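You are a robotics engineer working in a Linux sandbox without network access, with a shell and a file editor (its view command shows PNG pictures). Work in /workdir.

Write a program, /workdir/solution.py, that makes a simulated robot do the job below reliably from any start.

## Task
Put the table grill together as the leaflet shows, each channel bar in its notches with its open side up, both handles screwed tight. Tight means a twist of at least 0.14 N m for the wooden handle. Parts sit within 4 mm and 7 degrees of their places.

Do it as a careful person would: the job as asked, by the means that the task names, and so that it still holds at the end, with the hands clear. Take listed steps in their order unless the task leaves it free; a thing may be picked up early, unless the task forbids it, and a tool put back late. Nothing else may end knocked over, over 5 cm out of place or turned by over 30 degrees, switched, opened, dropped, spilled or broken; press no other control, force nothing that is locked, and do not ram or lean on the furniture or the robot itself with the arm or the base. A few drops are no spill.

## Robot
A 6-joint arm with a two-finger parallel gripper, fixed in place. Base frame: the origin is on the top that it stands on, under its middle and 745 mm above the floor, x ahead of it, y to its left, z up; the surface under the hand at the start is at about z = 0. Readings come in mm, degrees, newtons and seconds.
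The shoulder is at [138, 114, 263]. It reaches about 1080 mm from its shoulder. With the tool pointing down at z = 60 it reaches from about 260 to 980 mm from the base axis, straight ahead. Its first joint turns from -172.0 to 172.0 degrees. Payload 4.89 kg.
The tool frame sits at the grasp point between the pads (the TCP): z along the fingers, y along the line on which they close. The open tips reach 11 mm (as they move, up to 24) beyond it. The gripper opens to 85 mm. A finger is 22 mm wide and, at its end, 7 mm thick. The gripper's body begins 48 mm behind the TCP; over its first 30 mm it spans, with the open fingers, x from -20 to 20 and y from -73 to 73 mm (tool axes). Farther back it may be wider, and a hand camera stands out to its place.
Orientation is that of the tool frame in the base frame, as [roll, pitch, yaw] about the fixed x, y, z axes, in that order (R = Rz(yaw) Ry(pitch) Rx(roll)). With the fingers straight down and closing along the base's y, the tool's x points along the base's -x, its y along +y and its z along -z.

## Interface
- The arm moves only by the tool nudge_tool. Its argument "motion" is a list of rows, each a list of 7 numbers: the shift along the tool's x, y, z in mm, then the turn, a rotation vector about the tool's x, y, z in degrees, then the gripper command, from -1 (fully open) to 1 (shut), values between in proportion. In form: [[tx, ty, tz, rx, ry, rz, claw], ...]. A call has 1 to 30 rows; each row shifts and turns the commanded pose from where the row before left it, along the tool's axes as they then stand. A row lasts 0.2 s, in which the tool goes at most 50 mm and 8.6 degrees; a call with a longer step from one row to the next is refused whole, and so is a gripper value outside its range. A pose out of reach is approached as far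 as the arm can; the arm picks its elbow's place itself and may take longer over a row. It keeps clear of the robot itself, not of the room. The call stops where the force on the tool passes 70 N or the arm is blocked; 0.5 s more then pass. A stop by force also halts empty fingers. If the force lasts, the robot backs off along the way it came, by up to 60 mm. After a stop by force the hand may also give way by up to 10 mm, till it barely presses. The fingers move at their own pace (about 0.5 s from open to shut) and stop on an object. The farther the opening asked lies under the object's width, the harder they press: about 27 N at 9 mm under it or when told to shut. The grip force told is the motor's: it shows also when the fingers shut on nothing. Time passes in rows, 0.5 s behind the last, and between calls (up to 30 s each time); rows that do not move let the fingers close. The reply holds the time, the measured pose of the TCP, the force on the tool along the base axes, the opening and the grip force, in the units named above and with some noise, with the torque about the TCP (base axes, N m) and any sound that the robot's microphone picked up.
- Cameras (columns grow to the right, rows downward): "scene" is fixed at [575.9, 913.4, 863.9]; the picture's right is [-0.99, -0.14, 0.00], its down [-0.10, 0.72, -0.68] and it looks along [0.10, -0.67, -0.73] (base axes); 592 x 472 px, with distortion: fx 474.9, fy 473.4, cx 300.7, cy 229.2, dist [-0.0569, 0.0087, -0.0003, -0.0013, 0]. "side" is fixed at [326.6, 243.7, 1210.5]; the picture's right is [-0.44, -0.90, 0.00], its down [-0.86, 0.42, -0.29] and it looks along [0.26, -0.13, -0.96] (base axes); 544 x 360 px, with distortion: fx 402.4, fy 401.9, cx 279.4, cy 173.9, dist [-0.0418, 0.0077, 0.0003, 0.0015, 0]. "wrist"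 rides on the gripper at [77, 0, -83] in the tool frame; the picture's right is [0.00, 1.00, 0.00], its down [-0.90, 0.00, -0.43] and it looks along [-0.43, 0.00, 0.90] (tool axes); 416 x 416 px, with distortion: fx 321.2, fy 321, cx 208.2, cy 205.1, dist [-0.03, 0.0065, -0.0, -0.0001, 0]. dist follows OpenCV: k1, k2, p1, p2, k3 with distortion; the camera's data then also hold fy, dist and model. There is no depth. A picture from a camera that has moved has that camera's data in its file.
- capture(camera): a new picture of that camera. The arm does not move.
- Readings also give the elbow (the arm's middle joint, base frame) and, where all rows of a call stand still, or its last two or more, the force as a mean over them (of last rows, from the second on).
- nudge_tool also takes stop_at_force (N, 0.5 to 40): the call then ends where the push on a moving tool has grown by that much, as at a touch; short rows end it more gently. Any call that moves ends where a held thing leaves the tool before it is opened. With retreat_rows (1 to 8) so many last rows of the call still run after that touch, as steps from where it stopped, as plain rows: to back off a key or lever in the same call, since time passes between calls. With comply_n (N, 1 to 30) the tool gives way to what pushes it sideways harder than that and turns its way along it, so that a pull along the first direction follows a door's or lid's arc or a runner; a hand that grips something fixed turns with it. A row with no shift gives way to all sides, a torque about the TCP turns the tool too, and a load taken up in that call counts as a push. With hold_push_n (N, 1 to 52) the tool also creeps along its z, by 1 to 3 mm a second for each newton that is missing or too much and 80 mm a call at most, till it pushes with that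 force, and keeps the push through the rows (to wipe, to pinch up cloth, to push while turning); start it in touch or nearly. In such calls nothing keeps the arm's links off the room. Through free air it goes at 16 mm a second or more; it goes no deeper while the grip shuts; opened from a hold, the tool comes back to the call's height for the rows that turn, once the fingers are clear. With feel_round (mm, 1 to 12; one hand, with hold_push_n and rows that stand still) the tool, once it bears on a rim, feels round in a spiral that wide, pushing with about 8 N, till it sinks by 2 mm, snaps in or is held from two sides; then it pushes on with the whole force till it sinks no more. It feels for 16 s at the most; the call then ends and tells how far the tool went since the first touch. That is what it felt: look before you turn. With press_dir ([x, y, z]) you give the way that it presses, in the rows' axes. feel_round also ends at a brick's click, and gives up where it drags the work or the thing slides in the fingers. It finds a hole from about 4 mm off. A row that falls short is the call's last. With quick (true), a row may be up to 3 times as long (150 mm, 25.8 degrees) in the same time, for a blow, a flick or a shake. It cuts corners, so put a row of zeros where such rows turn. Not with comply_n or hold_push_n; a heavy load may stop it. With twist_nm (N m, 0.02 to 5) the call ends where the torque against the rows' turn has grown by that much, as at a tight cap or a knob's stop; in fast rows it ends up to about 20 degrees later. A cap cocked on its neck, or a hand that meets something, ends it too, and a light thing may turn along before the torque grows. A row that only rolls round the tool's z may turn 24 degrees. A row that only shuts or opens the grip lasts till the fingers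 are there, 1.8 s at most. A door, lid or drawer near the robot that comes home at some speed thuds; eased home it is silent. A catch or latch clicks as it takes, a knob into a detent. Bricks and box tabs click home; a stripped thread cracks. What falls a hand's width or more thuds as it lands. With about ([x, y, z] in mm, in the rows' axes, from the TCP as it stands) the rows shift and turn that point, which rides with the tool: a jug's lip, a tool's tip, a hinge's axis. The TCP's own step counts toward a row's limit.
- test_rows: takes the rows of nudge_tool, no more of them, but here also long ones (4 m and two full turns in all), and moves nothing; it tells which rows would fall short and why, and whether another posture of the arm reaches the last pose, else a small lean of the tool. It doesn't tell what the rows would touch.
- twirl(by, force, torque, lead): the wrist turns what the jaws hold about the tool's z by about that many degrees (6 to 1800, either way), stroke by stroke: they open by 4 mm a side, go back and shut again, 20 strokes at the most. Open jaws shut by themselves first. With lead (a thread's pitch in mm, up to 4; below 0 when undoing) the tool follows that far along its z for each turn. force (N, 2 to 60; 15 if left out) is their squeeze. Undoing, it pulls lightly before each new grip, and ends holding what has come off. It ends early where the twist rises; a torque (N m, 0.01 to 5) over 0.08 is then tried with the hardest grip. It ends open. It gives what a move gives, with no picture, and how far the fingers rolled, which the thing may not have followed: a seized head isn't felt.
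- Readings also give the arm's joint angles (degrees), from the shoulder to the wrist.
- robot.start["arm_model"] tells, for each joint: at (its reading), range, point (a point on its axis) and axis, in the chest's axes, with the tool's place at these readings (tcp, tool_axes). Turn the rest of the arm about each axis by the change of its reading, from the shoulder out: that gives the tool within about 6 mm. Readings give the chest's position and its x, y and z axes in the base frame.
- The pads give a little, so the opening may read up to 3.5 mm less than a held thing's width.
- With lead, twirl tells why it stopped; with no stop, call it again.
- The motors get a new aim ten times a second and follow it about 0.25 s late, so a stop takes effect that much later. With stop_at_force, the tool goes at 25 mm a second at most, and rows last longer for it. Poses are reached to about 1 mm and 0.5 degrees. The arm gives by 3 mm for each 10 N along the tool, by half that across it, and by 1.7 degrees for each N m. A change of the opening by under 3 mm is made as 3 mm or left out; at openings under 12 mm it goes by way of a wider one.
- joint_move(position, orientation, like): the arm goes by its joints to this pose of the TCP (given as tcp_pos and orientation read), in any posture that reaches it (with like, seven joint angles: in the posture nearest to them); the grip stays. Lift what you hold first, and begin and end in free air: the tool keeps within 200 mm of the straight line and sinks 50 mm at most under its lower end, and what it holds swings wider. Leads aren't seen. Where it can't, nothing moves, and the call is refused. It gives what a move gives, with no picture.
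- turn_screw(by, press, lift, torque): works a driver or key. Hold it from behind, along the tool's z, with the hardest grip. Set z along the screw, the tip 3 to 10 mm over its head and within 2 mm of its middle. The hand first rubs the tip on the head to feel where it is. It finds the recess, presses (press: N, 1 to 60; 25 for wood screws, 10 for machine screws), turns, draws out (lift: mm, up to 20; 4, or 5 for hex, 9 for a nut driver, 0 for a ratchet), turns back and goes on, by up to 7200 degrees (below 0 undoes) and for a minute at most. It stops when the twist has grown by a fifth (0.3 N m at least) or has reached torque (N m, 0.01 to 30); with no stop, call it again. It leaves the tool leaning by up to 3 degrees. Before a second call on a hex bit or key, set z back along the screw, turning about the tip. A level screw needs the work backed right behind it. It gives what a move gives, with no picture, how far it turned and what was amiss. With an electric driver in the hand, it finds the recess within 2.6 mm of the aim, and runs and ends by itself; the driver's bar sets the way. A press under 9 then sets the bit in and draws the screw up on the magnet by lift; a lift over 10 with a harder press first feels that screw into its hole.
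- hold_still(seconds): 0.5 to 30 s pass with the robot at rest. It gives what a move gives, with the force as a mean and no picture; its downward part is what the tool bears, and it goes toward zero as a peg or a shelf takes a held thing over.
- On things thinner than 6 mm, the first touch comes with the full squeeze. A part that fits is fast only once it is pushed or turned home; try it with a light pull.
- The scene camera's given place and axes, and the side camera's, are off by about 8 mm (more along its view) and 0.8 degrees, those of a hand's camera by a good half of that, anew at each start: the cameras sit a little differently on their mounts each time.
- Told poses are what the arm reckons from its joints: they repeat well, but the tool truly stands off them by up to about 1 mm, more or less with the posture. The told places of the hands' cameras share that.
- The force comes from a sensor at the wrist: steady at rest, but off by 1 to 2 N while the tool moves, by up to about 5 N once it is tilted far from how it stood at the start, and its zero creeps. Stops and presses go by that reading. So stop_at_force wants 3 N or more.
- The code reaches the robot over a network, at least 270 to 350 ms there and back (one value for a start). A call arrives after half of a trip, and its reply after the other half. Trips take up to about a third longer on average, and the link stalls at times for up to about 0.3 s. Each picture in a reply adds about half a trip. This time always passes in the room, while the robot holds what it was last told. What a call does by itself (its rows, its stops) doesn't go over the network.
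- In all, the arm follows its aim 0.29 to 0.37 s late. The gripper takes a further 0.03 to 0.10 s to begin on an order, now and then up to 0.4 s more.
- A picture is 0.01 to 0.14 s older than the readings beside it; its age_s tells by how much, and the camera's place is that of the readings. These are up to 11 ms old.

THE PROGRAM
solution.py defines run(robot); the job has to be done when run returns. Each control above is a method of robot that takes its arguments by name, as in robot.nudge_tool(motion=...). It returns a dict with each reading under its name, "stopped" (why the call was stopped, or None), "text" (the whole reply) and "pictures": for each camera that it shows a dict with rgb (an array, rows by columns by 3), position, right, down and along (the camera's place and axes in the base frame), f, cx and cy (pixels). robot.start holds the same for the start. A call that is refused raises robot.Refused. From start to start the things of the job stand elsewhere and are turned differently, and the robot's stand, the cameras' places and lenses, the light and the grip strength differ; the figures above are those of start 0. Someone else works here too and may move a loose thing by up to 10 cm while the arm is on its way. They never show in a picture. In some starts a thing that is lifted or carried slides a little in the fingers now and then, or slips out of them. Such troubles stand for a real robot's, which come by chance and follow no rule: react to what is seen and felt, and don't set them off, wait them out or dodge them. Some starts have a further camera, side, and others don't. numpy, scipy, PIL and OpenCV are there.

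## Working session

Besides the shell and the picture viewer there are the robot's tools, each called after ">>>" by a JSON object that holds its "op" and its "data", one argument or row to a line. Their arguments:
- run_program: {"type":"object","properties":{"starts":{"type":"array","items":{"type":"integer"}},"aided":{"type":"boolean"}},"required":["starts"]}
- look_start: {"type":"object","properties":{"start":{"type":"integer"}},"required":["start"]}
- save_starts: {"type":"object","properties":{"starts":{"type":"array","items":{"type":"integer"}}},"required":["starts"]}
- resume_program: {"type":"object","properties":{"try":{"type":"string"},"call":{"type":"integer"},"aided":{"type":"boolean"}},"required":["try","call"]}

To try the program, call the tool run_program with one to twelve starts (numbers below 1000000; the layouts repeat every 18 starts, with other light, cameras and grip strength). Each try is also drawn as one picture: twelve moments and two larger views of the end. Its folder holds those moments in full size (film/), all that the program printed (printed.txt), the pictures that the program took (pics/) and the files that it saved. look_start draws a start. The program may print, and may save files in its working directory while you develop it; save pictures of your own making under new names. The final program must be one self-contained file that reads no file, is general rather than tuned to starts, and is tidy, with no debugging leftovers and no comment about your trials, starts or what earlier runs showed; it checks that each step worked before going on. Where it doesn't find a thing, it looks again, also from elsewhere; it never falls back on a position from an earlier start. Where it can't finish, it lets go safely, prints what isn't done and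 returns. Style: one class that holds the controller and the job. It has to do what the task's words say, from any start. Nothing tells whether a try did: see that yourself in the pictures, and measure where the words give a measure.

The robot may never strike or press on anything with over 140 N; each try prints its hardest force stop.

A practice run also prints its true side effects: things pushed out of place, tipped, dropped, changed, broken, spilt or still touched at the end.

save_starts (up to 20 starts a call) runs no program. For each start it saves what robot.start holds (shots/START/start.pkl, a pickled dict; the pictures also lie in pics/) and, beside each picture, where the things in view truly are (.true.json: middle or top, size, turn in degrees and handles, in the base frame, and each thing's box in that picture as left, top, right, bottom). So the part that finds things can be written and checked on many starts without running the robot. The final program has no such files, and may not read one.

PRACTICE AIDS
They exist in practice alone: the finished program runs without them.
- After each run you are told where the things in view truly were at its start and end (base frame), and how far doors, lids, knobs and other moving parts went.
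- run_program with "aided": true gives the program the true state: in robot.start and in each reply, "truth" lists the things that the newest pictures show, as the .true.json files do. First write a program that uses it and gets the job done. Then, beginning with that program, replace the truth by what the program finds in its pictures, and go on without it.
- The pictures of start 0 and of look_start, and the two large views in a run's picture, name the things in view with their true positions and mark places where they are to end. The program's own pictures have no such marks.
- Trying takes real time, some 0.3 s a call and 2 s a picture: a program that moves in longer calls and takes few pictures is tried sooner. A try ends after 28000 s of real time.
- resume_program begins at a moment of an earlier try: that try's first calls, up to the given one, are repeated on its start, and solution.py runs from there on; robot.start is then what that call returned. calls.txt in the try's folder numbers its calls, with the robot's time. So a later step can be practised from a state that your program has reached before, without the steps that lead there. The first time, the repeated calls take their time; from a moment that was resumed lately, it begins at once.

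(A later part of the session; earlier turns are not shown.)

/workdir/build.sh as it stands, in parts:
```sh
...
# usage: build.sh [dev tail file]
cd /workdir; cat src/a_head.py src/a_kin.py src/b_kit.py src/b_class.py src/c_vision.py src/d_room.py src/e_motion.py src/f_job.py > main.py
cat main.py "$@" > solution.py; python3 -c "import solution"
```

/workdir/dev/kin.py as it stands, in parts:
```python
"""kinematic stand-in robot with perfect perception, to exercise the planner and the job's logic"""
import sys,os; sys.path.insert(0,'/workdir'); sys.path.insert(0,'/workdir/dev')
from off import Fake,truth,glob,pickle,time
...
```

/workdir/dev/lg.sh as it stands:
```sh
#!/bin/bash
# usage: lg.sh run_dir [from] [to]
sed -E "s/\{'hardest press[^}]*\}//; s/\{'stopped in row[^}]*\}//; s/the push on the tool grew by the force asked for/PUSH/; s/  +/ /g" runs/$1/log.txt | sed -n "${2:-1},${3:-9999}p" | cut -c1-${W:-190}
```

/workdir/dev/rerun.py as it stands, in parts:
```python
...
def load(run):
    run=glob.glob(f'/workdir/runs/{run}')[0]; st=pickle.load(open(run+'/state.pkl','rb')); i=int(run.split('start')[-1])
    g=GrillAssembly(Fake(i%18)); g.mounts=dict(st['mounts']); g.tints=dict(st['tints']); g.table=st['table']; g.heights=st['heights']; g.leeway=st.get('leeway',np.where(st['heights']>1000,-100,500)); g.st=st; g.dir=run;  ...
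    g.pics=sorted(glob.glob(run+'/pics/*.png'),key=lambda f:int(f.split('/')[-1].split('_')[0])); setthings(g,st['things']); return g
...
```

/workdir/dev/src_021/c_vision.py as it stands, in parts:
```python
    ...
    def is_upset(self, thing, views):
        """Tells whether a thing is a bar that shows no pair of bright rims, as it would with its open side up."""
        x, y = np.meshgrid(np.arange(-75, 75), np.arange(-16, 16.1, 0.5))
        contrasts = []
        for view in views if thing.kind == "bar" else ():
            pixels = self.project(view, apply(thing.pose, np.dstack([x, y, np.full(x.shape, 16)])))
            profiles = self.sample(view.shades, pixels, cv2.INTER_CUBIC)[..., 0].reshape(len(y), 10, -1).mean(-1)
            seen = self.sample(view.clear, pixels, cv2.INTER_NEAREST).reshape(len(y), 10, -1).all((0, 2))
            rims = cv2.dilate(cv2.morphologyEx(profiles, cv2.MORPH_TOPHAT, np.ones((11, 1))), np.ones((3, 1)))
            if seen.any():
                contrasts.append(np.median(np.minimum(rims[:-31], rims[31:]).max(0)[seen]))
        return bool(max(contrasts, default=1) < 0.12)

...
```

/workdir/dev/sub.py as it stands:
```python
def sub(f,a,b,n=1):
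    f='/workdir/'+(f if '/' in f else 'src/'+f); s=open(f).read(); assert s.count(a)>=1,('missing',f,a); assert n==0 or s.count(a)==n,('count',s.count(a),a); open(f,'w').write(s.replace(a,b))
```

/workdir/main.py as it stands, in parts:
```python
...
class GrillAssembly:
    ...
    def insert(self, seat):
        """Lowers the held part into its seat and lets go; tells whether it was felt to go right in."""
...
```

```bash
cd /workdir && cat > /tmp/e3.py <<'EOF'
import sys; sys.path.insert(0,'/workdir/dev')
from sub import sub
sub('c_vision.py','np.arange(-16, 16.1, 0.5))','np.arange(-12, 12.1, 0.5))')
sub('c_vision.py','max(contrasts, default=1) < 0.12','max(contrasts, default=1) < 0.08')
EOF
python3 /tmp/e3.py; ./build.sh dev/log.py; mkdir -p dev/src_027; cp src/* dev/src_027/; (OMP_NUM_THREADS=1 timeout 570 python3 dev/kin.py 0-17)
```

```text
0 sim 1191 calls 664 cpu 9 downs 4  0 []
1 sim 1154 calls 642 cpu 12 downs 3  0 []
2 sim 1152 calls 647 cpu 30 downs 3  0 []
3 sim 1147 calls 623 cpu 9 downs 2  0 []
4 sim 1151 calls 646 cpu 8 downs 3  0 []
5 sim 1104 calls 615 cpu 10 downs 2  0 []
6 sim 1132 calls 637 cpu 19 downs 3  0 []
7 sim 1121 calls 631 cpu 11 downs 3  0 []
8 sim 1141 calls 627 cpu 16 downs 2  0 []
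9 sim 1128 calls 621 cpu 8 downs 2  0 []
10 sim 1218 calls 674 cpu 8 downs 4  0 []
11 sim 1145 calls 640 cpu 9 downs 3  1 [(21, 'limb3', 'mid', 41)]
12 sim 1170 calls 639 cpu 8 downs 3  0 []
13 sim 1110 calls 622 cpu 9 downs 2  0 []
14 sim 1169 calls 647 cpu 9 downs 3  0 []
15 sim 1173 calls 664 cpu 18 downs 3  0 []
16 sim 1143 calls 630 cpu 17 downs 2  0 []
17 sim 1139 calls 640 cpu 16 downs 3  6 [(18, 'hand', 'beg', 86), (18, 'hand', 'beg', 91), (18, 'hand', 'beg', 94)]
```

>>> {"op": "run_program", "data": {
  "starts": [58,59,60,61,62,63,64,65,66,67,68,69],
  "aided": true
}}

```text
start 58: the program ran to its end; ended at 1329 s after 683 calls; force stops 0; side effects: none; picture: runs/027_start58/film.png
truly, at the start (base frame, mm): table grill firebox middle [550.0, -280.0, 51.0], turned -180.0 degrees; ember pan middle [81.0, -362.0, 21.0], turned -50.0 degrees; grease gutter middle [605.0, -2.0, 9.0], turned 133.0 degrees; notched rail middle [314.0, -319.0, 26.0], turned -93.0 degrees; notched rail middle [272.0, -317.0, 26.0], turned -93.0 degrees; wind shield middle [230.0, -315.0, 49.0], turned -93.0 degrees; channel bar middle [895.0, -215.0, 8.0], turned -90.0 degrees; channel bar middle [638.0, -501.0, 8.0], turned -177.0 degrees; channel bar middle [882.0, -285.0, 8.0], turned 88.0 degrees; channel bar middle [825.0, 4.0, 8.0], turned 163.0 degrees; channel bar middle [934.0, -342.0, 8.0], turned 82.0 degrees; channel bar middle [758.0, -509.0, 8.0], turned 94.0 degrees; channel bar middle [925.0, -416.0, 8.0], turned -92.0 degrees; channel bar middle [954.0, -549.0, 8.0], turned -167.0 degrees; wooden handle middle [745.0, -106.0, 14.0], turned -97.0 degrees; wooden handle middle [426.0, -30.0, 14.0], turned 37.0 degrees
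truly, at the end (base frame, mm): table grill firebox middle [550.0, -279.0, 51.0], turned 180.0 degrees; ember pan middle [551.0, -293.0, 61.0], turned 0.0 degrees; grease gutter middle [550.0, -196.0, 77.0], turned 180.0 degrees; notched rail middle [550.0, -339.0, 92.0], turned 0.0 degrees; notched rail middle [550.0, -244.0, 87.0], turned 0.0 degrees; wind shield middle [549.0, -373.0, 116.0], turned 0.0 degrees; channel bar middle [567.0, -279.0, 104.0], turned 0.0 degrees; channel bar middle [598.0, -278.0, 104.0], turned 0.0 degrees; channel bar middle [502.0, -278.0, 104.0], turned 180.0 degrees; channel bar middle [630.0, -278.0, 104.0], turned 0.0 degrees; channel bar middle [471.0, -278.0, 104.0], turned 180.0 degrees; channel bar middle [535.0, -279.0, 104.0], turned 0.0 degrees; channel bar middle [438.0, -277.0, 104.0], turned 0.0 degrees; channel bar middle [662.0, -277.0, 104.0], turned 0.0 degrees; wooden handle middle [728.0, -292.0, 93.0], turned 40.0 degrees; wooden handle middle [372.0, -292.0, 93.0], turned -18.0 degrees
the grill is put together
VERDICT OK 0 worst 1.6

start 59: the program ran to its end; ended at 4987 s after 8811 calls; force stops 0; side effects: none; picture: runs/027_start59/film.png
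truly, at the start (base frame, mm): table grill firebox middle [350.0, -510.0, 51.0], turned -85.0 degrees; ember pan middle [301.0, -919.0, 21.0], turned 0.0 degrees; grease gutter middle [59.0, -437.0, 9.0], turned -55.0 degrees; notched rail middle [395.0, -746.0, 26.0], turned 0.0 degrees; notched rail middle [395.0, -788.0, 26.0], turned 0.0 degrees; wind shield middle [395.0, -830.0, 49.0], turned 0.0 degrees; channel bar middle [295.0, -181.0, 8.0], turned 6.0 degrees; channel bar middle [421.0, -163.0, 8.0], turned 19.0 degrees; channel bar middle [232.0, -115.0, 8.0], turned -167.0 degrees; channel bar middle [474.0, -280.0, 8.0], turned -92.0 degrees; channel bar middle [338.0, -189.0, 8.0], turned -179.0 degrees; channel bar middle [485.0, -155.0, 8.0], turned 0.0 degrees; channel bar middle [643.0, -113.0, 8.0], turned -99.0 degrees; channel bar middle [660.0, -308.0, 8.0], turned -176.0 degrees; wooden handle middle [156.0, -251.0, 14.0], turned -41.0 degrees; wooden handle middle [99.0, -838.0, 14.0], turned -144.0 degrees
truly, at the end (base frame, mm): table grill firebox middle [350.0, -510.0, 51.0], turned -85.0 degrees; ember pan middle [301.0, -919.0, 21.0], turned 0.0 degrees; grease gutter middle [59.0, -437.0, 9.0], turned -55.0 degrees; notched rail middle [395.0, -746.0, 26.0], turned 0.0 degrees; notched rail middle [395.0, -788.0, 26.0], turned 0.0 degrees; wind shield middle [395.0, -830.0, 49.0], turned 0.0 degrees; channel bar middle [295.0, -181.0, 8.0], turned 6.0 degrees; channel bar middle [421.0, -163.0, 8.0], turned 19.0 degrees; channel bar middle [232.0, -115.0, 8.0], turned -167.0 degrees; channel bar middle [474.0, -280.0, 8.0], turned -92.0 degrees; channel bar middle [338.0, -189.0, 8.0], turned -179.0 degrees; channel bar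 middle [485.0, -155.0, 8.0], turned 0.0 degrees; channel bar middle [643.0, -113.0, 8.0], turned -99.0 degrees; channel bar middle [660.0, -308.0, 8.0], turned -176.0 degrees; wooden handle middle [78.0, -209.0, 14.0], turned 49.0 degrees; wooden handle middle [99.0, -838.0, 14.0], turned -144.0 degrees
right handle: there is no way to grip the handle
right handle: there is no way to grip the handle
right handle: there is no way to grip the handle
right handle: there is no way to grip the handle
right handle: there is no way to grip the handle
right handle: there is no way to grip the handle
right handle: there is no way to grip the handle
right handle: there is no way to grip the handle
right handle: there is no way to grip the handle
right handle: there is no way to grip the handle
right handle: there is no way to grip the handle
right handle: the handle is not where it was
right handle: there is no way to grip the handle
right handle: there is no way to grip the handle
right handle: there is no way to grip the handle
right handle: there is no way to grip the handle
right handle: there is no way to grip the handle
right handle: there is no way to grip the handle
right handle: there is no way to grip the handle
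not done: right handle, left handle, ember pan, grease gutter, front rail, rear rail, wind shield, channel bar 1, channel bar 2, channel bar 3, channel bar 4, channel bar 5, channel bar 6, channel bar 7, channel bar 8
VERDICT ['right handle [ 127. -292.  -79.] t91', 'left handle [-146. -258.  -79.] t91', 'ember pan [403. -99. -40.] t0', 'grease gutter [ -98. -201.  -68.] t0'] 15 worst 0.0

start 60: the program ran to its end; ended at 1291 s after 643 calls; force stops 0; side effects: none; picture: runs/027_start60/film.png
truly, at the start (base frame, mm): table grill firebox middle [497.0, -320.0, 51.0], turned 179.0 degrees; ember pan middle [33.0, -347.0, 21.0], turned -90.0 degrees; grease gutter middle [481.0, -164.0, 9.0], turned -180.0 degrees; notched rail middle [259.0, -399.0, 26.0], turned -94.0 degrees; notched rail middle [218.0, -396.0, 26.0], turned -94.0 degrees; wind shield middle [176.0, -393.0, 49.0], turned -94.0 degrees; channel bar middle [806.0, -274.0, 8.0], turned 118.0 degrees; channel bar middle [788.0, -114.0, 8.0], turned 109.0 degrees; channel bar middle [721.0, -671.0, 8.0], turned -71.0 degrees; channel bar middle [938.0, -247.0, 8.0], turned -166.0 degrees; channel bar middle [886.0, -396.0, 8.0], turned -101.0 degrees; channel bar middle [805.0, -446.0, 8.0], turned 91.0 degrees; channel bar middle [568.0, -551.0, 8.0], turned 23.0 degrees; channel bar middle [710.0, -553.0, 8.0], turned -74.0 degrees; wooden handle middle [753.0, -379.0, 14.0], turned -76.0 degrees; wooden handle middle [441.0, -77.0, 14.0], turned 130.0 degrees
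truly, at the end (base frame, mm): table grill firebox middle [497.0, -319.0, 51.0], turned 179.0 degrees; ember pan middle [497.0, -335.0, 61.0], turned -1.0 degrees; grease gutter middle [498.0, -237.0, 77.0], turned -1.0 degrees; notched rail middle [496.0, -379.0, 92.0], turned -1.0 degrees; notched rail middle [497.0, -284.0, 87.0], turned -1.0 degrees; wind shield middle [496.0, -413.0, 116.0], turned -1.0 degrees; channel bar middle [545.0, -319.0, 104.0], turned -1.0 degrees; channel bar middle [609.0, -320.0, 104.0], turned -1.0 degrees; channel bar middle [385.0, -317.0, 104.0], turned 179.0 degrees; channel bar middle [449.0, -318.0, 104.0], turned -1.0 degrees; channel bar middle [417.0, -318.0, 104.0], turned -1.0 degrees; channel bar middle [481.0, -319.0, 104.0], turned -1.0 degrees; channel bar middle [577.0, -320.0, 104.0], turned 179.0 degrees; channel bar middle [513.0, -319.0, 104.0], turned 179.0 degrees; wooden handle middle [674.0, -335.0, 93.0], turned 30.0 degrees; wooden handle middle [319.0, -329.0, 93.0], turned -85.0 degrees
the grill is put together
VERDICT OK 0 worst 1.2

start 61: the program ran to its end; ended at 4330 s after 2889 calls; force stops 0; side effects: none; picture: runs/027_start61/film.png
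truly, at the start (base frame, mm): table grill firebox middle [306.0, -456.0, 51.0], turned -90.0 degrees; ember pan middle [316.0, -933.0, 21.0], turned 9.0 degrees; grease gutter middle [18.0, -560.0, 9.0], turned -83.0 degrees; notched rail middle [398.0, -727.0, 26.0], turned -15.0 degrees; notched rail middle [388.0, -768.0, 26.0], turned -15.0 degrees; wind shield middle [377.0, -808.0, 49.0], turned -15.0 degrees; channel bar middle [84.0, -287.0, 8.0], turned -176.0 degrees; channel bar middle [274.0, -75.0, 8.0], turned 26.0 degrees; channel bar middle [348.0, -155.0, 8.0], turned 1.0 degrees; channel bar middle [399.0, -135.0, 8.0], turned 176.0 degrees; channel bar middle [449.0, -137.0, 8.0], turned 0.0 degrees; channel bar middle [487.0, -192.0, 8.0], turned -2.0 degrees; channel bar middle [585.0, -372.0, 8.0], turned 114.0 degrees; channel bar middle [603.0, -174.0, 8.0], turned -45.0 degrees; wooden handle middle [182.0, -195.0, 14.0], turned 111.0 degrees; wooden handle middle [67.0, -760.0, 14.0], turned -153.0 degrees
truly, at the end (base frame, mm): table grill firebox middle [306.0, -455.0, 51.0], turned -90.0 degrees; ember pan middle [321.0, -454.0, 61.0], turned -90.0 degrees; grease gutter middle [217.0, -454.0, 83.0], turned -90.0 degrees; notched rail middle [243.0, -456.0, 85.0], turned -90.0 degrees; notched rail middle [366.0, -455.0, 92.0], turned 90.0 degrees; wind shield middle [400.0, -455.0, 116.0], turned -90.0 degrees; channel bar middle [78.0, -298.0, 8.0], turned -168.0 degrees; channel bar middle [296.0, -344.0, 102.0], turned -89.0 degrees; channel bar middle [346.0, -155.0, 8.0], turned 3.0 degrees; channel bar middle [399.0, -135.0, 8.0], turned 176.0 degrees; channel bar middle [450.0, -137.0, 8.0], turned 1.0 degrees; channel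 bar middle [486.0, -193.0, 8.0], turned -1.0 degrees; channel bar middle [585.0, -372.0, 8.0], turned 114.0 degrees; channel bar middle [603.0, -174.0, 8.0], turned -45.0 degrees; wooden handle middle [320.0, -632.0, 93.0], turned 140.0 degrees; wooden handle middle [318.0, -276.0, 93.0], turned -133.0 degrees
right handle: no free way for the arm
left handle: it slipped out of the fingers
rear rail: it does not go in
channel bar 1: it slipped out of the fingers
channel bar 1: it does not go in
channel bar 1: it does not go in
channel bar 1: it does not go in
channel bar 1: it does not go in
channel bar 1: it does not go in
channel bar 1: it does not go in
channel bar 1: row 1 steps farther than a row can; nothing moved
channel bar 1: the firebox is not where it was
channel bar 1: it does not go in
channel bar 1: it does not go in
channel bar 1: none is in sight
channel bar 1: none is in sight
not done: channel bar 1, channel bar 2, channel bar 3, channel bar 4, channel bar 5, channel bar 6, channel bar 7, channel bar 8
VERDICT ['grease gutter [-1. -6.  6.] t23', 'front rail [  1. -28.  -2.] t71', 'channel bar 1 [  1. -10.  -2.] t4', 'channel bar 2 [-31. -10.  -2.] t4'] 10 worst 1.4

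start 62: the program ran to its end; ended at 2222 s after 1243 calls; force stops 0; side effects: none; picture: runs/027_start62/film.png
truly, at the start (base frame, mm): table grill firebox middle [602.0, 90.0, 51.0], turned -134.0 degrees; ember pan middle [249.0, -207.0, 21.0], turned -44.0 degrees; grease gutter middle [293.0, 129.0, 9.0], turned -107.0 degrees; notched rail middle [456.0, -89.0, 26.0], turned -46.0 degrees; notched rail middle [426.0, -118.0, 26.0], turned -46.0 degrees; wind shield middle [396.0, -147.0, 49.0], turned -46.0 degrees; channel bar middle [794.0, 529.0, 8.0], turned 106.0 degrees; channel bar middle [520.0, 291.0, 8.0], turned 143.0 degrees; channel bar middle [873.0, 379.0, 8.0], turned -44.0 degrees; channel bar middle [805.0, 416.0, 8.0], turned -43.0 degrees; channel bar middle [908.0, 244.0, 8.0], turned -54.0 degrees; channel bar middle [720.0, -10.0, 8.0], turned -38.0 degrees; channel bar middle [921.0, 128.0, 8.0], turned 133.0 degrees; channel bar middle [948.0, 52.0, 8.0], turned -51.0 degrees; wooden handle middle [594.0, 450.0, 14.0], turned -131.0 degrees; wooden handle middle [439.0, 379.0, 14.0], turned 138.0 degrees
truly, at the end (base frame, mm): table grill firebox middle [602.0, 91.0, 51.0], turned -134.0 degrees; ember pan middle [611.0, 80.0, 61.0], turned 46.0 degrees; grease gutter middle [543.0, 149.0, 77.0], turned 45.0 degrees; notched rail middle [646.0, 49.0, 92.0], turned 46.0 degrees; notched rail middle [577.0, 116.0, 87.0], turned 46.0 degrees; wind shield middle [669.0, 25.0, 116.0], turned 46.0 degrees; channel bar middle [523.0, 12.0, 104.0], turned 45.0 degrees; channel bar middle [681.0, 171.0, 104.0], turned 46.0 degrees; channel bar middle [547.0, 34.0, 104.0], turned 46.0 degrees; channel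 bar middle [635.0, 127.0, 104.0], turned -134.0 degrees; channel bar middle [592.0, 79.0, 104.0], turned -134.0 degrees; channel bar middle [657.0, 149.0, 104.0], turned 46.0 degrees; channel bar middle [613.0, 104.0, 104.0], turned 46.0 degrees; channel bar middle [570.0, 56.0, 104.0], turned -135.0 degrees; wooden handle middle [736.0, 209.0, 93.0], turned -80.0 degrees; wooden handle middle [487.0, -46.0, 93.0], turned 30.0 degrees
right handle: it slipped out of the fingers
right handle: the fingers met something
right handle: it slipped out of the fingers
left handle: it slipped out of the fingers
channel bar 8: it slipped out of the fingers
channel bar 8: it slipped out of the fingers
the grill is put together
VERDICT OK 0 worst 1.9

start 63: the program ran to its end; ended at 1433 s after 762 calls; force stops 0; side effects: none; picture: runs/027_start63/film.png
truly, at the start (base frame, mm): table grill firebox middle [400.0, -330.0, 51.0], turned -180.0 degrees; ember pan middle [-63.0, -356.0, 21.0], turned -68.0 degrees; grease gutter middle [494.0, -43.0, 9.0], turned -9.0 degrees; notched rail middle [172.0, -393.0, 26.0], turned -90.0 degrees; notched rail middle [130.0, -394.0, 26.0], turned -90.0 degrees; wind shield middle [88.0, -394.0, 49.0], turned -90.0 degrees; channel bar middle [846.0, -151.0, 8.0], turned 170.0 degrees; channel bar middle [724.0, -264.0, 8.0], turned -70.0 degrees; channel bar middle [732.0, -332.0, 8.0], turned -87.0 degrees; channel bar middle [755.0, -390.0, 8.0], turned -80.0 degrees; channel bar middle [745.0, -441.0, 8.0], turned -90.0 degrees; channel bar middle [757.0, -485.0, 8.0], turned -89.0 degrees; channel bar middle [744.0, -647.0, 8.0], turned 158.0 degrees; channel bar middle [495.0, -630.0, 8.0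], turned 124.0 degrees; wooden handle middle [309.0, -165.0, 14.0], turned -98.0 degrees; wooden handle middle [426.0, -134.0, 14.0], turned 98.0 degrees
truly, at the end (base frame, mm): table grill firebox middle [400.0, -328.0, 51.0], turned 180.0 degrees; ember pan middle [400.0, -343.0, 61.0], turned 0.0 degrees; grease gutter middle [401.0, -245.0, 77.0], turned 0.0 degrees; notched rail middle [399.0, -389.0, 92.0], turned 0.0 degrees; notched rail middle [399.0, -293.0, 87.0], turned 0.0 degrees; wind shield middle [399.0, -422.0, 116.0], turned 0.0 degrees; channel bar middle [382.0, -327.0, 104.0], turned 180.0 degrees; channel bar middle [511.0, -329.0, 104.0], turned -180.0 degrees; channel bar middle [480.0, -328.0, 104.0], turned 180.0 degrees; channel bar middle [416.0, -328.0, 104.0], turned 180.0 degrees; channel bar middle [350.0, -328.0, 104.0], turned 0.0 degrees; channel bar middle [319.0, -329.0, 104.0], turned 0.0 degrees; channel bar middle [287.0, -327.0, 104.0], turned 0.0 degrees; channel bar middle [447.0, -328.0, 104.0], turned 0.0 degrees; wooden handle middle [222.0, -341.0, 93.0], turned 95.0 degrees; wooden handle middle [578.0, -342.0, 93.0], turned 30.0 degrees
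part of the table was not seen: no place to look from
the grill is put together
VERDICT OK 0 worst 2.1

start 64: the program ran to its end; ended at 1533 s after 763 calls; force stops 0; side effects: none; picture: runs/027_start64/film.png
truly, at the start (base frame, mm): table grill firebox middle [550.0, -280.0, 51.0], turned -180.0 degrees; ember pan middle [114.0, -316.0, 21.0], turned -103.0 degrees; grease gutter middle [553.0, -13.0, 9.0], turned 46.0 degrees; notched rail middle [318.0, -331.0, 26.0], turned -91.0 degrees; notched rail middle [276.0, -330.0, 26.0], turned -91.0 degrees; wind shield middle [234.0, -329.0, 49.0], turned -91.0 degrees; channel bar middle [834.0, -70.0, 8.0], turned 155.0 degrees; channel bar middle [861.0, -258.0, 8.0], turned -90.0 degrees; channel bar middle [853.0, -310.0, 8.0], turned 95.0 degrees; channel bar middle [858.0, -420.0, 8.0], turned -156.0 degrees; channel bar middle [974.0, -160.0, 8.0], turned -60.0 degrees; channel bar middle [708.0, -445.0, 8.0], turned -87.0 degrees; channel bar middle [942.0, -556.0, 8.0], turned 81.0 degrees; channel bar middle [664.0, -598.0, 8.0], turned -39.0 degrees; wooden handle middle [967.0, -393.0, 14.0], turned -139.0 degrees; wooden handle middle [386.0, -37.0, 14.0], turned 161.0 degrees
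truly, at the end (base frame, mm): table grill firebox middle [550.0, -280.0, 51.0], turned 180.0 degrees; ember pan middle [549.0, -295.0, 61.0], turned -1.0 degrees; grease gutter middle [550.0, -197.0, 77.0], turned 180.0 degrees; notched rail middle [549.0, -340.0, 92.0], turned 0.0 degrees; notched rail middle [549.0, -245.0, 87.0], turned 0.0 degrees; wind shield middle [549.0, -374.0, 116.0], turned 0.0 degrees; channel bar middle [629.0, -279.0, 104.0], turned 0.0 degrees; channel bar middle [565.0, -279.0, 104.0], turned 180.0 degrees; channel bar middle [502.0, -278.0, 104.0], turned 0.0 degrees; channel bar middle [469.0, -278.0, 104.0], turned 0.0 degrees; channel bar middle [438.0, -279.0, 104.0], turned 0.0 degrees; channel bar middle [598.0, -279.0, 104.0], turned 180.0 degrees; channel bar middle [662.0, -280.0, 104.0], turned 0.0 degrees; channel bar middle [534.0, -278.0, 104.0], turned 180.0 degrees; wooden handle middle [728.0, -293.0, 93.0], turned 49.0 degrees; wooden handle middle [372.0, -292.0, 93.0], turned 30.0 degrees
ember pan: the fingers did not shut on it
the grill is put together
VERDICT OK 0 worst 1.9

start 65: the program ran to its end; ended at 1391 s after 728 calls; force stops 0; side effects: none; picture: runs/027_start65/film.png
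truly, at the start (base frame, mm): table grill firebox middle [547.0, 154.0, 51.0], turned -136.0 degrees; ember pan middle [293.0, -206.0, 21.0], turned -38.0 degrees; grease gutter middle [336.0, 362.0, 9.0], turned 133.0 degrees; notched rail middle [388.0, -29.0, 26.0], turned -45.0 degrees; notched rail middle [359.0, -59.0, 26.0], turned -45.0 degrees; wind shield middle [329.0, -88.0, 49.0], turned -45.0 degrees; channel bar middle [820.0, 325.0, 8.0], turned -50.0 degrees; channel bar middle [709.0, 444.0, 8.0], turned -47.0 degrees; channel bar middle [515.0, 506.0, 8.0], turned 69.0 degrees; channel bar middle [811.0, 390.0, 8.0], turned -40.0 degrees; channel bar middle [751.0, 401.0, 8.0], turned -43.0 degrees; channel bar middle [924.0, 288.0, 8.0], turned 157.0 degrees; channel bar middle [755.0, 88.0, 8.0], turned -74.0 degrees; channel bar middle [1005.0, 183.0, 8.0], turned -173.0 degrees; wooden handle middle [609.0, 536.0, 14.0], turned 89.0 degrees; wooden handle middle [224.0, 226.0, 14.0], turned 163.0 degrees
truly, at the end (base frame, mm): table grill firebox middle [545.0, 155.0, 51.0], turned -137.0 degrees; ember pan middle [554.0, 144.0, 61.0], turned 44.0 degrees; grease gutter middle [489.0, 215.0, 77.0], turned -137.0 degrees; notched rail middle [586.0, 111.0, 92.0], turned 43.0 degrees; notched rail middle [521.0, 181.0, 87.0], turned 43.0 degrees; wind shield middle [610.0, 87.0, 116.0], turned 43.0 degrees; channel bar middle [533.0, 144.0, 104.0], turned -137.0 degrees; channel bar middle [580.0, 189.0, 104.0], turned -137.0 degrees; channel bar middle [626.0, 233.0, 104.0], turned -137.0 degrees; channel bar middle [509.0, 122.0, 104.0], turned -137.0 degrees; channel bar middle [557.0, 167.0, 104.0], turned -137.0 degrees; channel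 bar middle [487.0, 101.0, 104.0], turned -137.0 degrees; channel bar middle [604.0, 210.0, 104.0], turned -137.0 degrees; channel bar middle [462.0, 80.0, 104.0], turned 44.0 degrees; wooden handle middle [684.0, 267.0, 93.0], turned 78.0 degrees; wooden handle middle [425.0, 23.0, 93.0], turned 86.0 degrees
channel bar 2: it slipped out of the fingers
the grill is put together
VERDICT OK 0 worst 1.7

start 66: the program ran to its end; ended at 1931 s after 1366 calls; force stops 0; side effects: none; picture: runs/027_start66/film.png
truly, at the start (base frame, mm): table grill firebox middle [517.0, -361.0, 51.0], turned 175.0 degrees; ember pan middle [17.0, -369.0, 21.0], turned -115.0 degrees; grease gutter middle [554.0, -79.0, 9.0], turned -120.0 degrees; notched rail middle [261.0, -327.0, 26.0], turned -86.0 degrees; notched rail middle [219.0, -330.0, 26.0], turned -86.0 degrees; wind shield middle [178.0, -334.0, 49.0], turned -86.0 degrees; channel bar middle [867.0, -251.0, 8.0], turned -101.0 degrees; channel bar middle [843.0, -344.0, 8.0], turned -88.0 degrees; channel bar middle [720.0, -37.0, 8.0], turned 151.0 degrees; channel bar middle [848.0, -436.0, 8.0], turned -84.0 degrees; channel bar middle [866.0, -490.0, 8.0], turned 97.0 degrees; channel bar middle [557.0, -585.0, 8.0], turned 76.0 degrees; channel bar middle [934.0, -552.0, 8.0], turned 83.0 degrees; channel bar middle [692.0, -646.0, 8.0], turned -180.0 degrees; wooden handle middle [760.0, -180.0, 14.0], turned 51.0 degrees; wooden handle middle [362.0, -114.0, 14.0], turned -119.0 degrees
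truly, at the end (base frame, mm): table grill firebox middle [517.0, -359.0, 51.0], turned 175.0 degrees; ember pan middle [17.0, -369.0, 21.0], turned -115.0 degrees; grease gutter middle [554.0, -79.0, 9.0], turned -120.0 degrees; notched rail middle [261.0, -327.0, 26.0], turned -86.0 degrees; notched rail middle [219.0, -330.0, 26.0], turned -86.0 degrees; wind shield middle [178.0, -334.0, 49.0], turned -86.0 degrees; channel bar middle [867.0, -251.0, 8.0], turned -101.0 degrees; channel bar middle [843.0, -344.0, 8.0], turned -88.0 degrees; channel bar middle [720.0, -37.0, 8.0], turned 151.0 degrees; channel bar middle [848.0, -436.0, 8.0], turned -84.0 degrees; channel bar middle [866.0, -490.0, 8.0], turned 97.0 degrees; channel bar middle [557.0, -585.0, 8.0], turned 76.0 degrees; channel bar middle [461.0, 40.0, 8.0], turned -90.0 degrees; channel bar middle [692.0, -646.0, 8.0], turned -180.0 degrees; wooden handle middle [694.0, -388.0, 97.0], turned 27.0 degrees; wooden handle middle [339.0, -357.0, 93.0], turned 133.0 degrees
left handle: the handle did not find its stud
left handle: none is in sight
left handle: none is in sight
left handle: none is in sight
left handle: none is in sight
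left handle: none is in sight
left handle: none is in sight
left handle: none is in sight
left handle: none is in sight
left handle: none is in sight
left handle: none is in sight
left handle: none is in sight
left handle: none is in sight
left handle: none is in sight
left handle: none is in sight
left handle: none is in sight
left handle: none is in sight
left handle: none is in sight
left handle: none is in sight
not done: left handle, ember pan, grease gutter, front rail, rear rail, wind shield, channel bar 1, channel bar 2, channel bar 3, channel bar 4, channel bar 5, channel bar 6, channel bar 7, channel bar 8
VERDICT ['left handle [-1.  0.  4.] t0', 'ember pan [497.  39. -40.] t0', 'grease gutter [ -12. -199.  -68.] t0', 'front rail [258.  25. -61.] t0'] 14 worst 0.7

start 67: the program ran to its end; ended at 1338 s after 665 calls; force stops 0; side effects: none; picture: runs/027_start67/film.png
truly, at the start (base frame, mm): table grill firebox middle [444.0, -351.0, 51.0], turned -180.0 degrees; ember pan middle [-8.0, -344.0, 21.0], turned -74.0 degrees; grease gutter middle [359.0, -183.0, 9.0], turned -173.0 degrees; notched rail middle [207.0, -414.0, 26.0], turned -97.0 degrees; notched rail middle [165.0, -409.0, 26.0], turned -97.0 degrees; wind shield middle [124.0, -404.0, 49.0], turned -97.0 degrees; channel bar middle [825.0, -316.0, 8.0], turned 122.0 degrees; channel bar middle [668.0, -120.0, 8.0], turned 57.0 degrees; channel bar middle [684.0, -289.0, 8.0], turned 14.0 degrees; channel bar middle [884.0, -521.0, 8.0], turned -78.0 degrees; channel bar middle [740.0, -445.0, 8.0], turned -107.0 degrees; channel bar middle [695.0, -710.0, 8.0], turned -130.0 degrees; channel bar middle [576.0, -553.0, 8.0], turned 88.0 degrees; channel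 bar middle [833.0, -589.0, 8.0], turned -81.0 degrees; wooden handle middle [486.0, -98.0, 14.0], turned 101.0 degrees; wooden handle middle [376.0, -20.0, 14.0], turned 73.0 degrees
truly, at the end (base frame, mm): table grill firebox middle [444.0, -350.0, 51.0], turned -180.0 degrees; ember pan middle [443.0, -365.0, 61.0], turned 0.0 degrees; grease gutter middle [444.0, -268.0, 77.0], turned 0.0 degrees; notched rail middle [443.0, -410.0, 92.0], turned 0.0 degrees; notched rail middle [443.0, -315.0, 87.0], turned 0.0 degrees; wind shield middle [446.0, -444.0, 116.0], turned 0.0 degrees; channel bar middle [428.0, -350.0, 104.0], turned 0.0 degrees; channel bar middle [556.0, -348.0, 104.0], turned -180.0 degrees; channel bar middle [524.0, -351.0, 104.0], turned -180.0 degrees; channel bar middle [331.0, -349.0, 104.0], turned 0.0 degrees; channel bar middle [460.0, -348.0, 104.0], turned 0.0 degrees; channel bar middle [395.0, -351.0, 104.0], turned -180.0 degrees; channel bar middle [492.0, -349.0, 104.0], turned -180.0 degrees; channel bar middle [364.0, -349.0, 104.0], turned 0.0 degrees; wooden handle middle [622.0, -363.0, 93.0], turned 35.0 degrees; wooden handle middle [266.0, -364.0, 93.0], turned 174.0 degrees
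the grill is put together
VERDICT OK 0 worst 2.1

start 68: the program ran to its end; ended at 5411 s after 2946 calls; force stops 0; side effects: none; picture: runs/027_start68/film.png
truly, at the start (base frame, mm): table grill firebox middle [553.0, -230.0, 51.0], turned 179.0 degrees; ember pan middle [99.0, -325.0, 21.0], turned -93.0 degrees; grease gutter middle [558.0, 36.0, 9.0], turned 121.0 degrees; notched rail middle [306.0, -291.0, 26.0], turned -94.0 degrees; notched rail middle [264.0, -288.0, 26.0], turned -94.0 degrees; wind shield middle [222.0, -285.0, 49.0], turned -94.0 degrees; channel bar middle [921.0, -36.0, 8.0], turned 2.0 degrees; channel bar middle [931.0, -179.0, 8.0], turned -84.0 degrees; channel bar middle [755.0, 17.0, 8.0], turned -126.0 degrees; channel bar middle [801.0, -559.0, 8.0], turned -176.0 degrees; channel bar middle [906.0, -268.0, 8.0], turned 59.0 degrees; channel bar middle [498.0, -404.0, 8.0], turned 96.0 degrees; channel bar middle [698.0, -574.0, 8.0], turned 143.0 degrees; channel bar middle [979.0, -463.0, 8.0], turned 0.0 degrees; wooden handle middle [843.0, -114.0, 14.0], turned 97.0 degrees; wooden handle middle [363.0, 29.0, 14.0], turned -87.0 degrees
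truly, at the end (base frame, mm): table grill firebox middle [553.0, -230.0, 51.0], turned 179.0 degrees; ember pan middle [552.0, -245.0, 61.0], turned -1.0 degrees; grease gutter middle [553.0, -147.0, 77.0], turned 179.0 degrees; notched rail middle [552.0, -290.0, 92.0], turned -1.0 degrees; notched rail middle [554.0, -195.0, 87.0], turned -1.0 degrees; wind shield middle [551.0, -324.0, 116.0], turned -1.0 degrees; channel bar middle [538.0, -230.0, 104.0], turned 179.0 degrees; channel bar middle [474.0, -234.0, 105.0], turned -91.0 degrees; channel bar middle [634.0, -231.0, 104.0], turned -1.0 degrees; channel bar middle [623.0, -400.0, 8.0], turned -98.0 degrees; channel bar middle [505.0, -230.0, 104.0], turned 179.0 degrees; channel bar middle [666.0, -231.0, 104.0], turned -1.0 degrees; channel bar middle [569.0, -231.0, 104.0], turned -1.0 degrees; channel bar middle [601.0, -231.0, 104.0], turned -1.0 degrees; wooden handle middle [731.0, -245.0, 93.0], turned 49.0 degrees; wooden handle middle [375.0, -241.0, 93.0], turned 128.0 degrees
front rail: something holds it down
channel bar 7: it slipped out of the fingers
channel bar 7: it does not go in
channel bar 7: it does not go in
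channel bar 7: it does not go in
channel bar 7: it does not go in
channel bar 7: it does not go in
channel bar 7: it does not go in
channel bar 7: it slipped out of the fingers
channel bar 7: it does not go in
channel bar 7: it does not go in
channel bar 7: it does not go in
channel bar 7: it does not go in
channel bar 7: it slipped out of the fingers
channel bar 7: it does not go in
channel bar 7: it does not go in
channel bar 7: it does not go in
channel bar 7: it does not go in
channel bar 7: it does not go in
channel bar 7: it does not go in
channel bar 7: it slipped out of the fingers
not done: channel bar 7, channel bar 8
VERDICT ['channel bar 7 [-1.  6.  1.] t90', 'channel bar 8 [-33.   6.   1.] t90'] 2 worst 1.5

start 69: the program ran to its end; ended at 1804 s after 1007 calls; force stops 1, the hardest at 70 N; side effects: none; picture: runs/027_start69/film.png
truly, at the start (base frame, mm): table grill firebox middle [550.0, -280.0, 51.0], turned -180.0 degrees; ember pan middle [58.0, -309.0, 21.0], turned -33.0 degrees; grease gutter middle [631.0, -125.0, 9.0], turned 1.0 degrees; notched rail middle [307.0, -294.0, 26.0], turned -93.0 degrees; notched rail middle [265.0, -292.0, 26.0], turned -93.0 degrees; wind shield middle [223.0, -290.0, 49.0], turned -93.0 degrees; channel bar middle [902.0, -200.0, 8.0], turned -96.0 degrees; channel bar middle [867.0, -243.0, 8.0], turned -89.0 degrees; channel bar middle [1005.0, -312.0, 8.0], turned 107.0 degrees; channel bar middle [830.0, 7.0, 8.0], turned 98.0 degrees; channel bar middle [891.0, -379.0, 8.0], turned -94.0 degrees; channel bar middle [892.0, -480.0, 8.0], turned 121.0 degrees; channel bar middle [677.0, -560.0, 8.0], turned -57.0 degrees; channel bar middle [872.0, -586.0, 8.0],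 turned 82.0 degrees; wooden handle middle [631.0, -53.0, 14.0], turned -72.0 degrees; wooden handle middle [384.0, -121.0, 14.0], turned -123.0 degrees
truly, at the end (base frame, mm): table grill firebox middle [550.0, -279.0, 51.0], turned 180.0 degrees; ember pan middle [551.0, -294.0, 61.0], turned -1.0 degrees; grease gutter middle [550.0, -196.0, 77.0], turned 179.0 degrees; notched rail middle [551.0, -340.0, 92.0], turned 0.0 degrees; notched rail middle [551.0, -244.0, 87.0], turned -1.0 degrees; wind shield middle [550.0, -373.0, 116.0], turned 0.0 degrees; channel bar middle [600.0, -280.0, 104.0], turned 0.0 degrees; channel bar middle [535.0, -279.0, 104.0], turned 179.0 degrees; channel bar middle [439.0, -279.0, 104.0], turned 180.0 degrees; channel bar middle [631.0, -278.0, 104.0], turned 0.0 degrees; channel bar middle [472.0, -279.0, 104.0], turned 0.0 degrees; channel bar middle [503.0, -278.0, 104.0], turned 179.0 degrees; channel bar middle [567.0, -278.0, 104.0], turned 180.0 degrees; channel bar middle [663.0, -278.0, 104.0], turned 180.0 degrees; wooden handle middle [728.0, -293.0, 93.0], turned -68.0 degrees; wooden handle middle [372.0, -291.0, 93.0], turned -175.0 degrees
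right handle: the fingers met something
left handle: it slipped out of the fingers
channel bar 3: it slipped out of the fingers
channel bar 6: it slipped out of the fingers
the grill is put together
VERDICT OK 0 worst 2.4
```

```bash
cd /workdir; echo == 66; grep -n "did not find" runs/027_start66/log.txt | head -2; n=$(grep -n "did not find" runs/027_start66/log.txt | head -1 | cut -d: -f1); W=230 dev/lg.sh 027_start66 $((n-14)) $((n+12))
```

```text
== 66
103:[197 428s p30] !! screw_on RuntimeError('the handle did not find its stud')
104:[197 428s p30] !! advance RuntimeError('the handle did not find its stud')
[170 375s p27] lowered handle [-1. 0.4 -0.1 0. 0.1 0.1]
[173 381s p27] -> advance False
[173 381s p27] ADVANCE upright
[173 381s p27] FIND upright[ 779.9 -120. 0. ]
[180 391s p28] locate upright [0.98] ERR [-1.1 -0.5 0. ] 85.0 tilt 0
[182 391s p28] plan upright 12 cost 0.0 x 0 z 44 tilt 0 mis [ 0. 0. -0.] open 50 q [-20. 49. 82. 131. 90. 40.] [-42. 45. 78. 123. 90. -97.] 0.0s
[182 391s p28] PICK upright[ 780.9 -120.5 0. ]
[190 408s p29] shut 27.6 41.0 [0.2, 0.5, 0.9]
[194 416s p30] fit firebox 1 q=0.48 moved [ 0. 1.3 -0.5 0. 0. 0.3] ERR [-0.4 -0.3 -1. ] 0.2 tilt 0
[194 416s p30] held upright ERR [ 0.8 0.7 19.9] -2.3 tilt 0 fb ERR [-0.5 -1.6 -0.5] -0.1 tilt 0
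[195 420s p30] nudge_tool ['stop_at_force=5'] row 9: PUSH [693.6, -387.1, 133.3] F [0.4, 0.4, 0.9] [-0.08, 0.04, 0.04] gap 27.2 
[196 421s p30] nudge_tool ['stop_at_force=9'] row 5: PUSH [693.6, -387.1, 133.3] F [0.6, 0.3, 0.7] [-0.06, 0.05, 0.04] gap 27.2 
[197 428s p30] nudge_tool ['feel_round=5'] row 5: it sank and bears again, or is held from two sides [693.4, -387.2, 133.2] F [1.2, 0.7, 0.9] [-0.03, 0.0, 0.05] gap 27.2 {'the tool went since the first touch': [-0.2, -0.1, -0.1]} 
[197 428s p30] lowered upright [ 0.3 -0. 23.7 -0.1 -0.5 0.4]
[197 428s p30] !! screw_on RuntimeError('the handle did not find its stud')
[197 428s p30] !! advance RuntimeError('the handle did not find its stud')
[197 428s p30] FREE_HAND
[198 430s p30] nudge_tool ['stop_at_force=10'] row 3: PUSH [693.4, -386.9, 133.2] F [1.5, 0.8, -0.9] [-0.09, 0.06, 0.03] gap 27.2 
[199 431s p30] nudge_tool ['stop_at_force=12'] row 4: PUSH [693.5, -386.9, 133.2] F [0.2, 1.1, 0.7] [-0.07, 0.02, 0.02] gap 27.2 
[202 437s p30] TAKE_STOCK
[247 483s p41] CALIBRATE
[269 512s p46] fit firebox 5 q=0.53 moved [ 0.2 -0.3 0. 0. 0. 0.1] ERR [-0.4 -0.9 -0.5] -0.1 tilt 0
[269 512s p46] fit firebox 5 q=0.53 moved [-0. 0. 0. 0. 0. 0.] ERR [-0.4 -0.9 -0.5] -0.1 tilt 0
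[269 512s p46] SURVEY
[269 512s p46] locate rack [0.89, 0.4, 0.4, 0.39] 
[269 512s p46] fit rack 11 q=0.43 moved [-1. 1.9 0. 0. 0. -0.6] 
[269 512s p46] fit rail 11 q=0.51 moved [-0.7 0.6 0. 0.1 0. 0.2] 
```

```bash
cd /workdir && echo == 59; n=$(grep -n "ADVANCE" runs/027_start59/log.txt | head -1 | cut -d: -f1); W=170 dev/lg.sh 027_start59 $n 400 | grep -v "test_rows\|fit \|locate [fbrpgu]" | head -24; grep "test_rows" runs/027_start59/log.txt | sed -E 's/^\[[^]]*\]//; s/[0-9]+/N/g' | sort | uniq -c | sort -rn | head -4; grep FIND runs/027_start59/log.txt | awk '{print $5,$6,$7}' | cut -c1-14 | uniq -c
```

```text
== 59
[66 90s p16] ADVANCE upright
[66 90s p16] FIND handle[ 155.9 -250.9 0. ]
[71 111s p17] locate handle [0.94] ERR [ 1.2 -0.4 0. ] 0.6 tilt 91
[73 111s p17] plan handle 240 cost 0.0 x -17 z 28 tilt 45 mis [0. 0. 0.] open 48 q [-75. 30. 130. 121. 114. -26.] [-86. 53. 87. 135. 135. 96.] 0.1s
[73 111s p17] PICK handle[ 155.4 -249.9 0. ]
[77 118s p18] -> is_there False
[77 118s p18] -> pick False
[77 118s p18] -> advance False
[77 118s p18] ADVANCE upright
[77 118s p18] FIND handle[ 155.4 -249.9 0. ]
[82 123s p19] locate handle [0.6] ERR [-4.7 6.1 0. ] -60.5 tilt 91
[82 123s p19] plan handle 240 NONE 0.8s
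[82 123s p19] plan handle 240 NONE 0.7s
[82 123s p19] !! advance RuntimeError('there is no way to grip the handle')
[82 123s p19] FREE_HAND
[84 130s p19] TAKE_STOCK
[128 178s p30] CALIBRATE
[148 206s p35] SURVEY
[148 206s p35] locate handle [0.89, 0.64] 
[148 206s p35] ADVANCE upright
[148 206s p35] FIND handle[ 77.9 -211.9 0. ]
[153 223s p36] locate handle [] 
[157 229s p37] locate handle [0.64] ERR [-2.7 5.9 0. ] -65.3 tilt 91
[157 229s p37] plan handle 240 NONE 0.7s
   1119    test_rows would fall short: row N, N, N, N (row N: the arm would meet the robot's body; short by N.N mm and N.N degrees; no clear posture reaches the last pose from
   1114    test_rows would fall short: row N, N, N, N (row N: the arm would meet the robot's body; short by N.N mm and N.N degrees; another posture of the arm reaches the last
   1040    test_rows would fall short: row N, N, N, N (row N: the arm would meet the robot's body; short by N.N mm and N.N degrees; no clear posture reaches the last pose from 
    998    test_rows would fall short: row N, N, N, N (row N: the arm would meet the robot's body; short by N.N mm and N.N degrees; another posture of the arm reaches the last 
      1 handle[ 155.9 
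      1 handle[ 155.4 
      1 handle[ 77.9 -
      1 handle[ 74.9 -
      3 handle[ 77.9 -
      1 handle[ 74.9 -
      2 handle[ 77.9 -
      1 handle[ 80.9 -
      3 handle[ 77.9 -
      2 handle[ 74.9 -
      1 handle[ 77.9 -
      2 handle[ 74.9 -
      1 handle[ 77.9 -
```

```bash
cd /workdir && grep "locate handle" runs/027_start59/log.txt | grep ERR | sed -E 's/  +/ /g' | cut -c1-90 | head -12; python3 - <<'EOF'
import cv2,glob,numpy as np
def P(run,k):
    fs=sorted(glob.glob(f'runs/{run}/pics/*.png'),key=lambda f:int(f.split('/')[-1].split('_')[0]))
    import pickle; n=len(pickle.load(open(f'runs/{run}/state.pkl','rb'))['views']); return cv2.imread(fs[k+len(fs)-n])
cv2.imwrite('v/m.png',np.hstack([P('027_start59',19),P('027_start59',36),P('027_start59',37),P('027_start66',30)]))
EOF
```

```text
[71 111s p17] locate handle [0.94] ERR [ 1.2 -0.4 0. ] 0.6 tilt 91
[82 123s p19] locate handle [0.6] ERR [-4.7 6.1 0. ] -60.5 tilt 91
[157 229s p37] locate handle [0.64] ERR [-2.7 5.9 0. ] -65.3 tilt 91
[232 341s p55] locate handle [0.66] ERR [-4.3 3.4 0. ] -74.9 tilt 91
[1360 868s p72] locate handle [0.58] ERR [-2.7 5.9 0. ] -65.3 tilt 91
[1364 873s p73] locate handle [0.64] ERR [-3.6 5.8 0. ] -60.5 tilt 91
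[1700 1084s p91] locate handle [0.61] ERR [-3.9 7.3 0. ] -60.5 tilt 91
[2220 1375s p109] locate handle [0.7] ERR [0.3 0.7 0. ] -79.7 tilt 91
[2865 1704s p126] locate handle [0.43] ERR [-3.8 12. -0. ] -55.7 tilt 91
[2869 1710s p127] locate handle [0.64] ERR [-4.1 5.5 0. ] -65.3 tilt 91
[3383 1985s p144] locate handle [0.59] ERR [-2.5 7.6 0. ] -60.5 tilt 91
[3387 1991s p145] locate handle [0.7] ERR [0.3 0.7 0. ] -79.7 tilt 91
```

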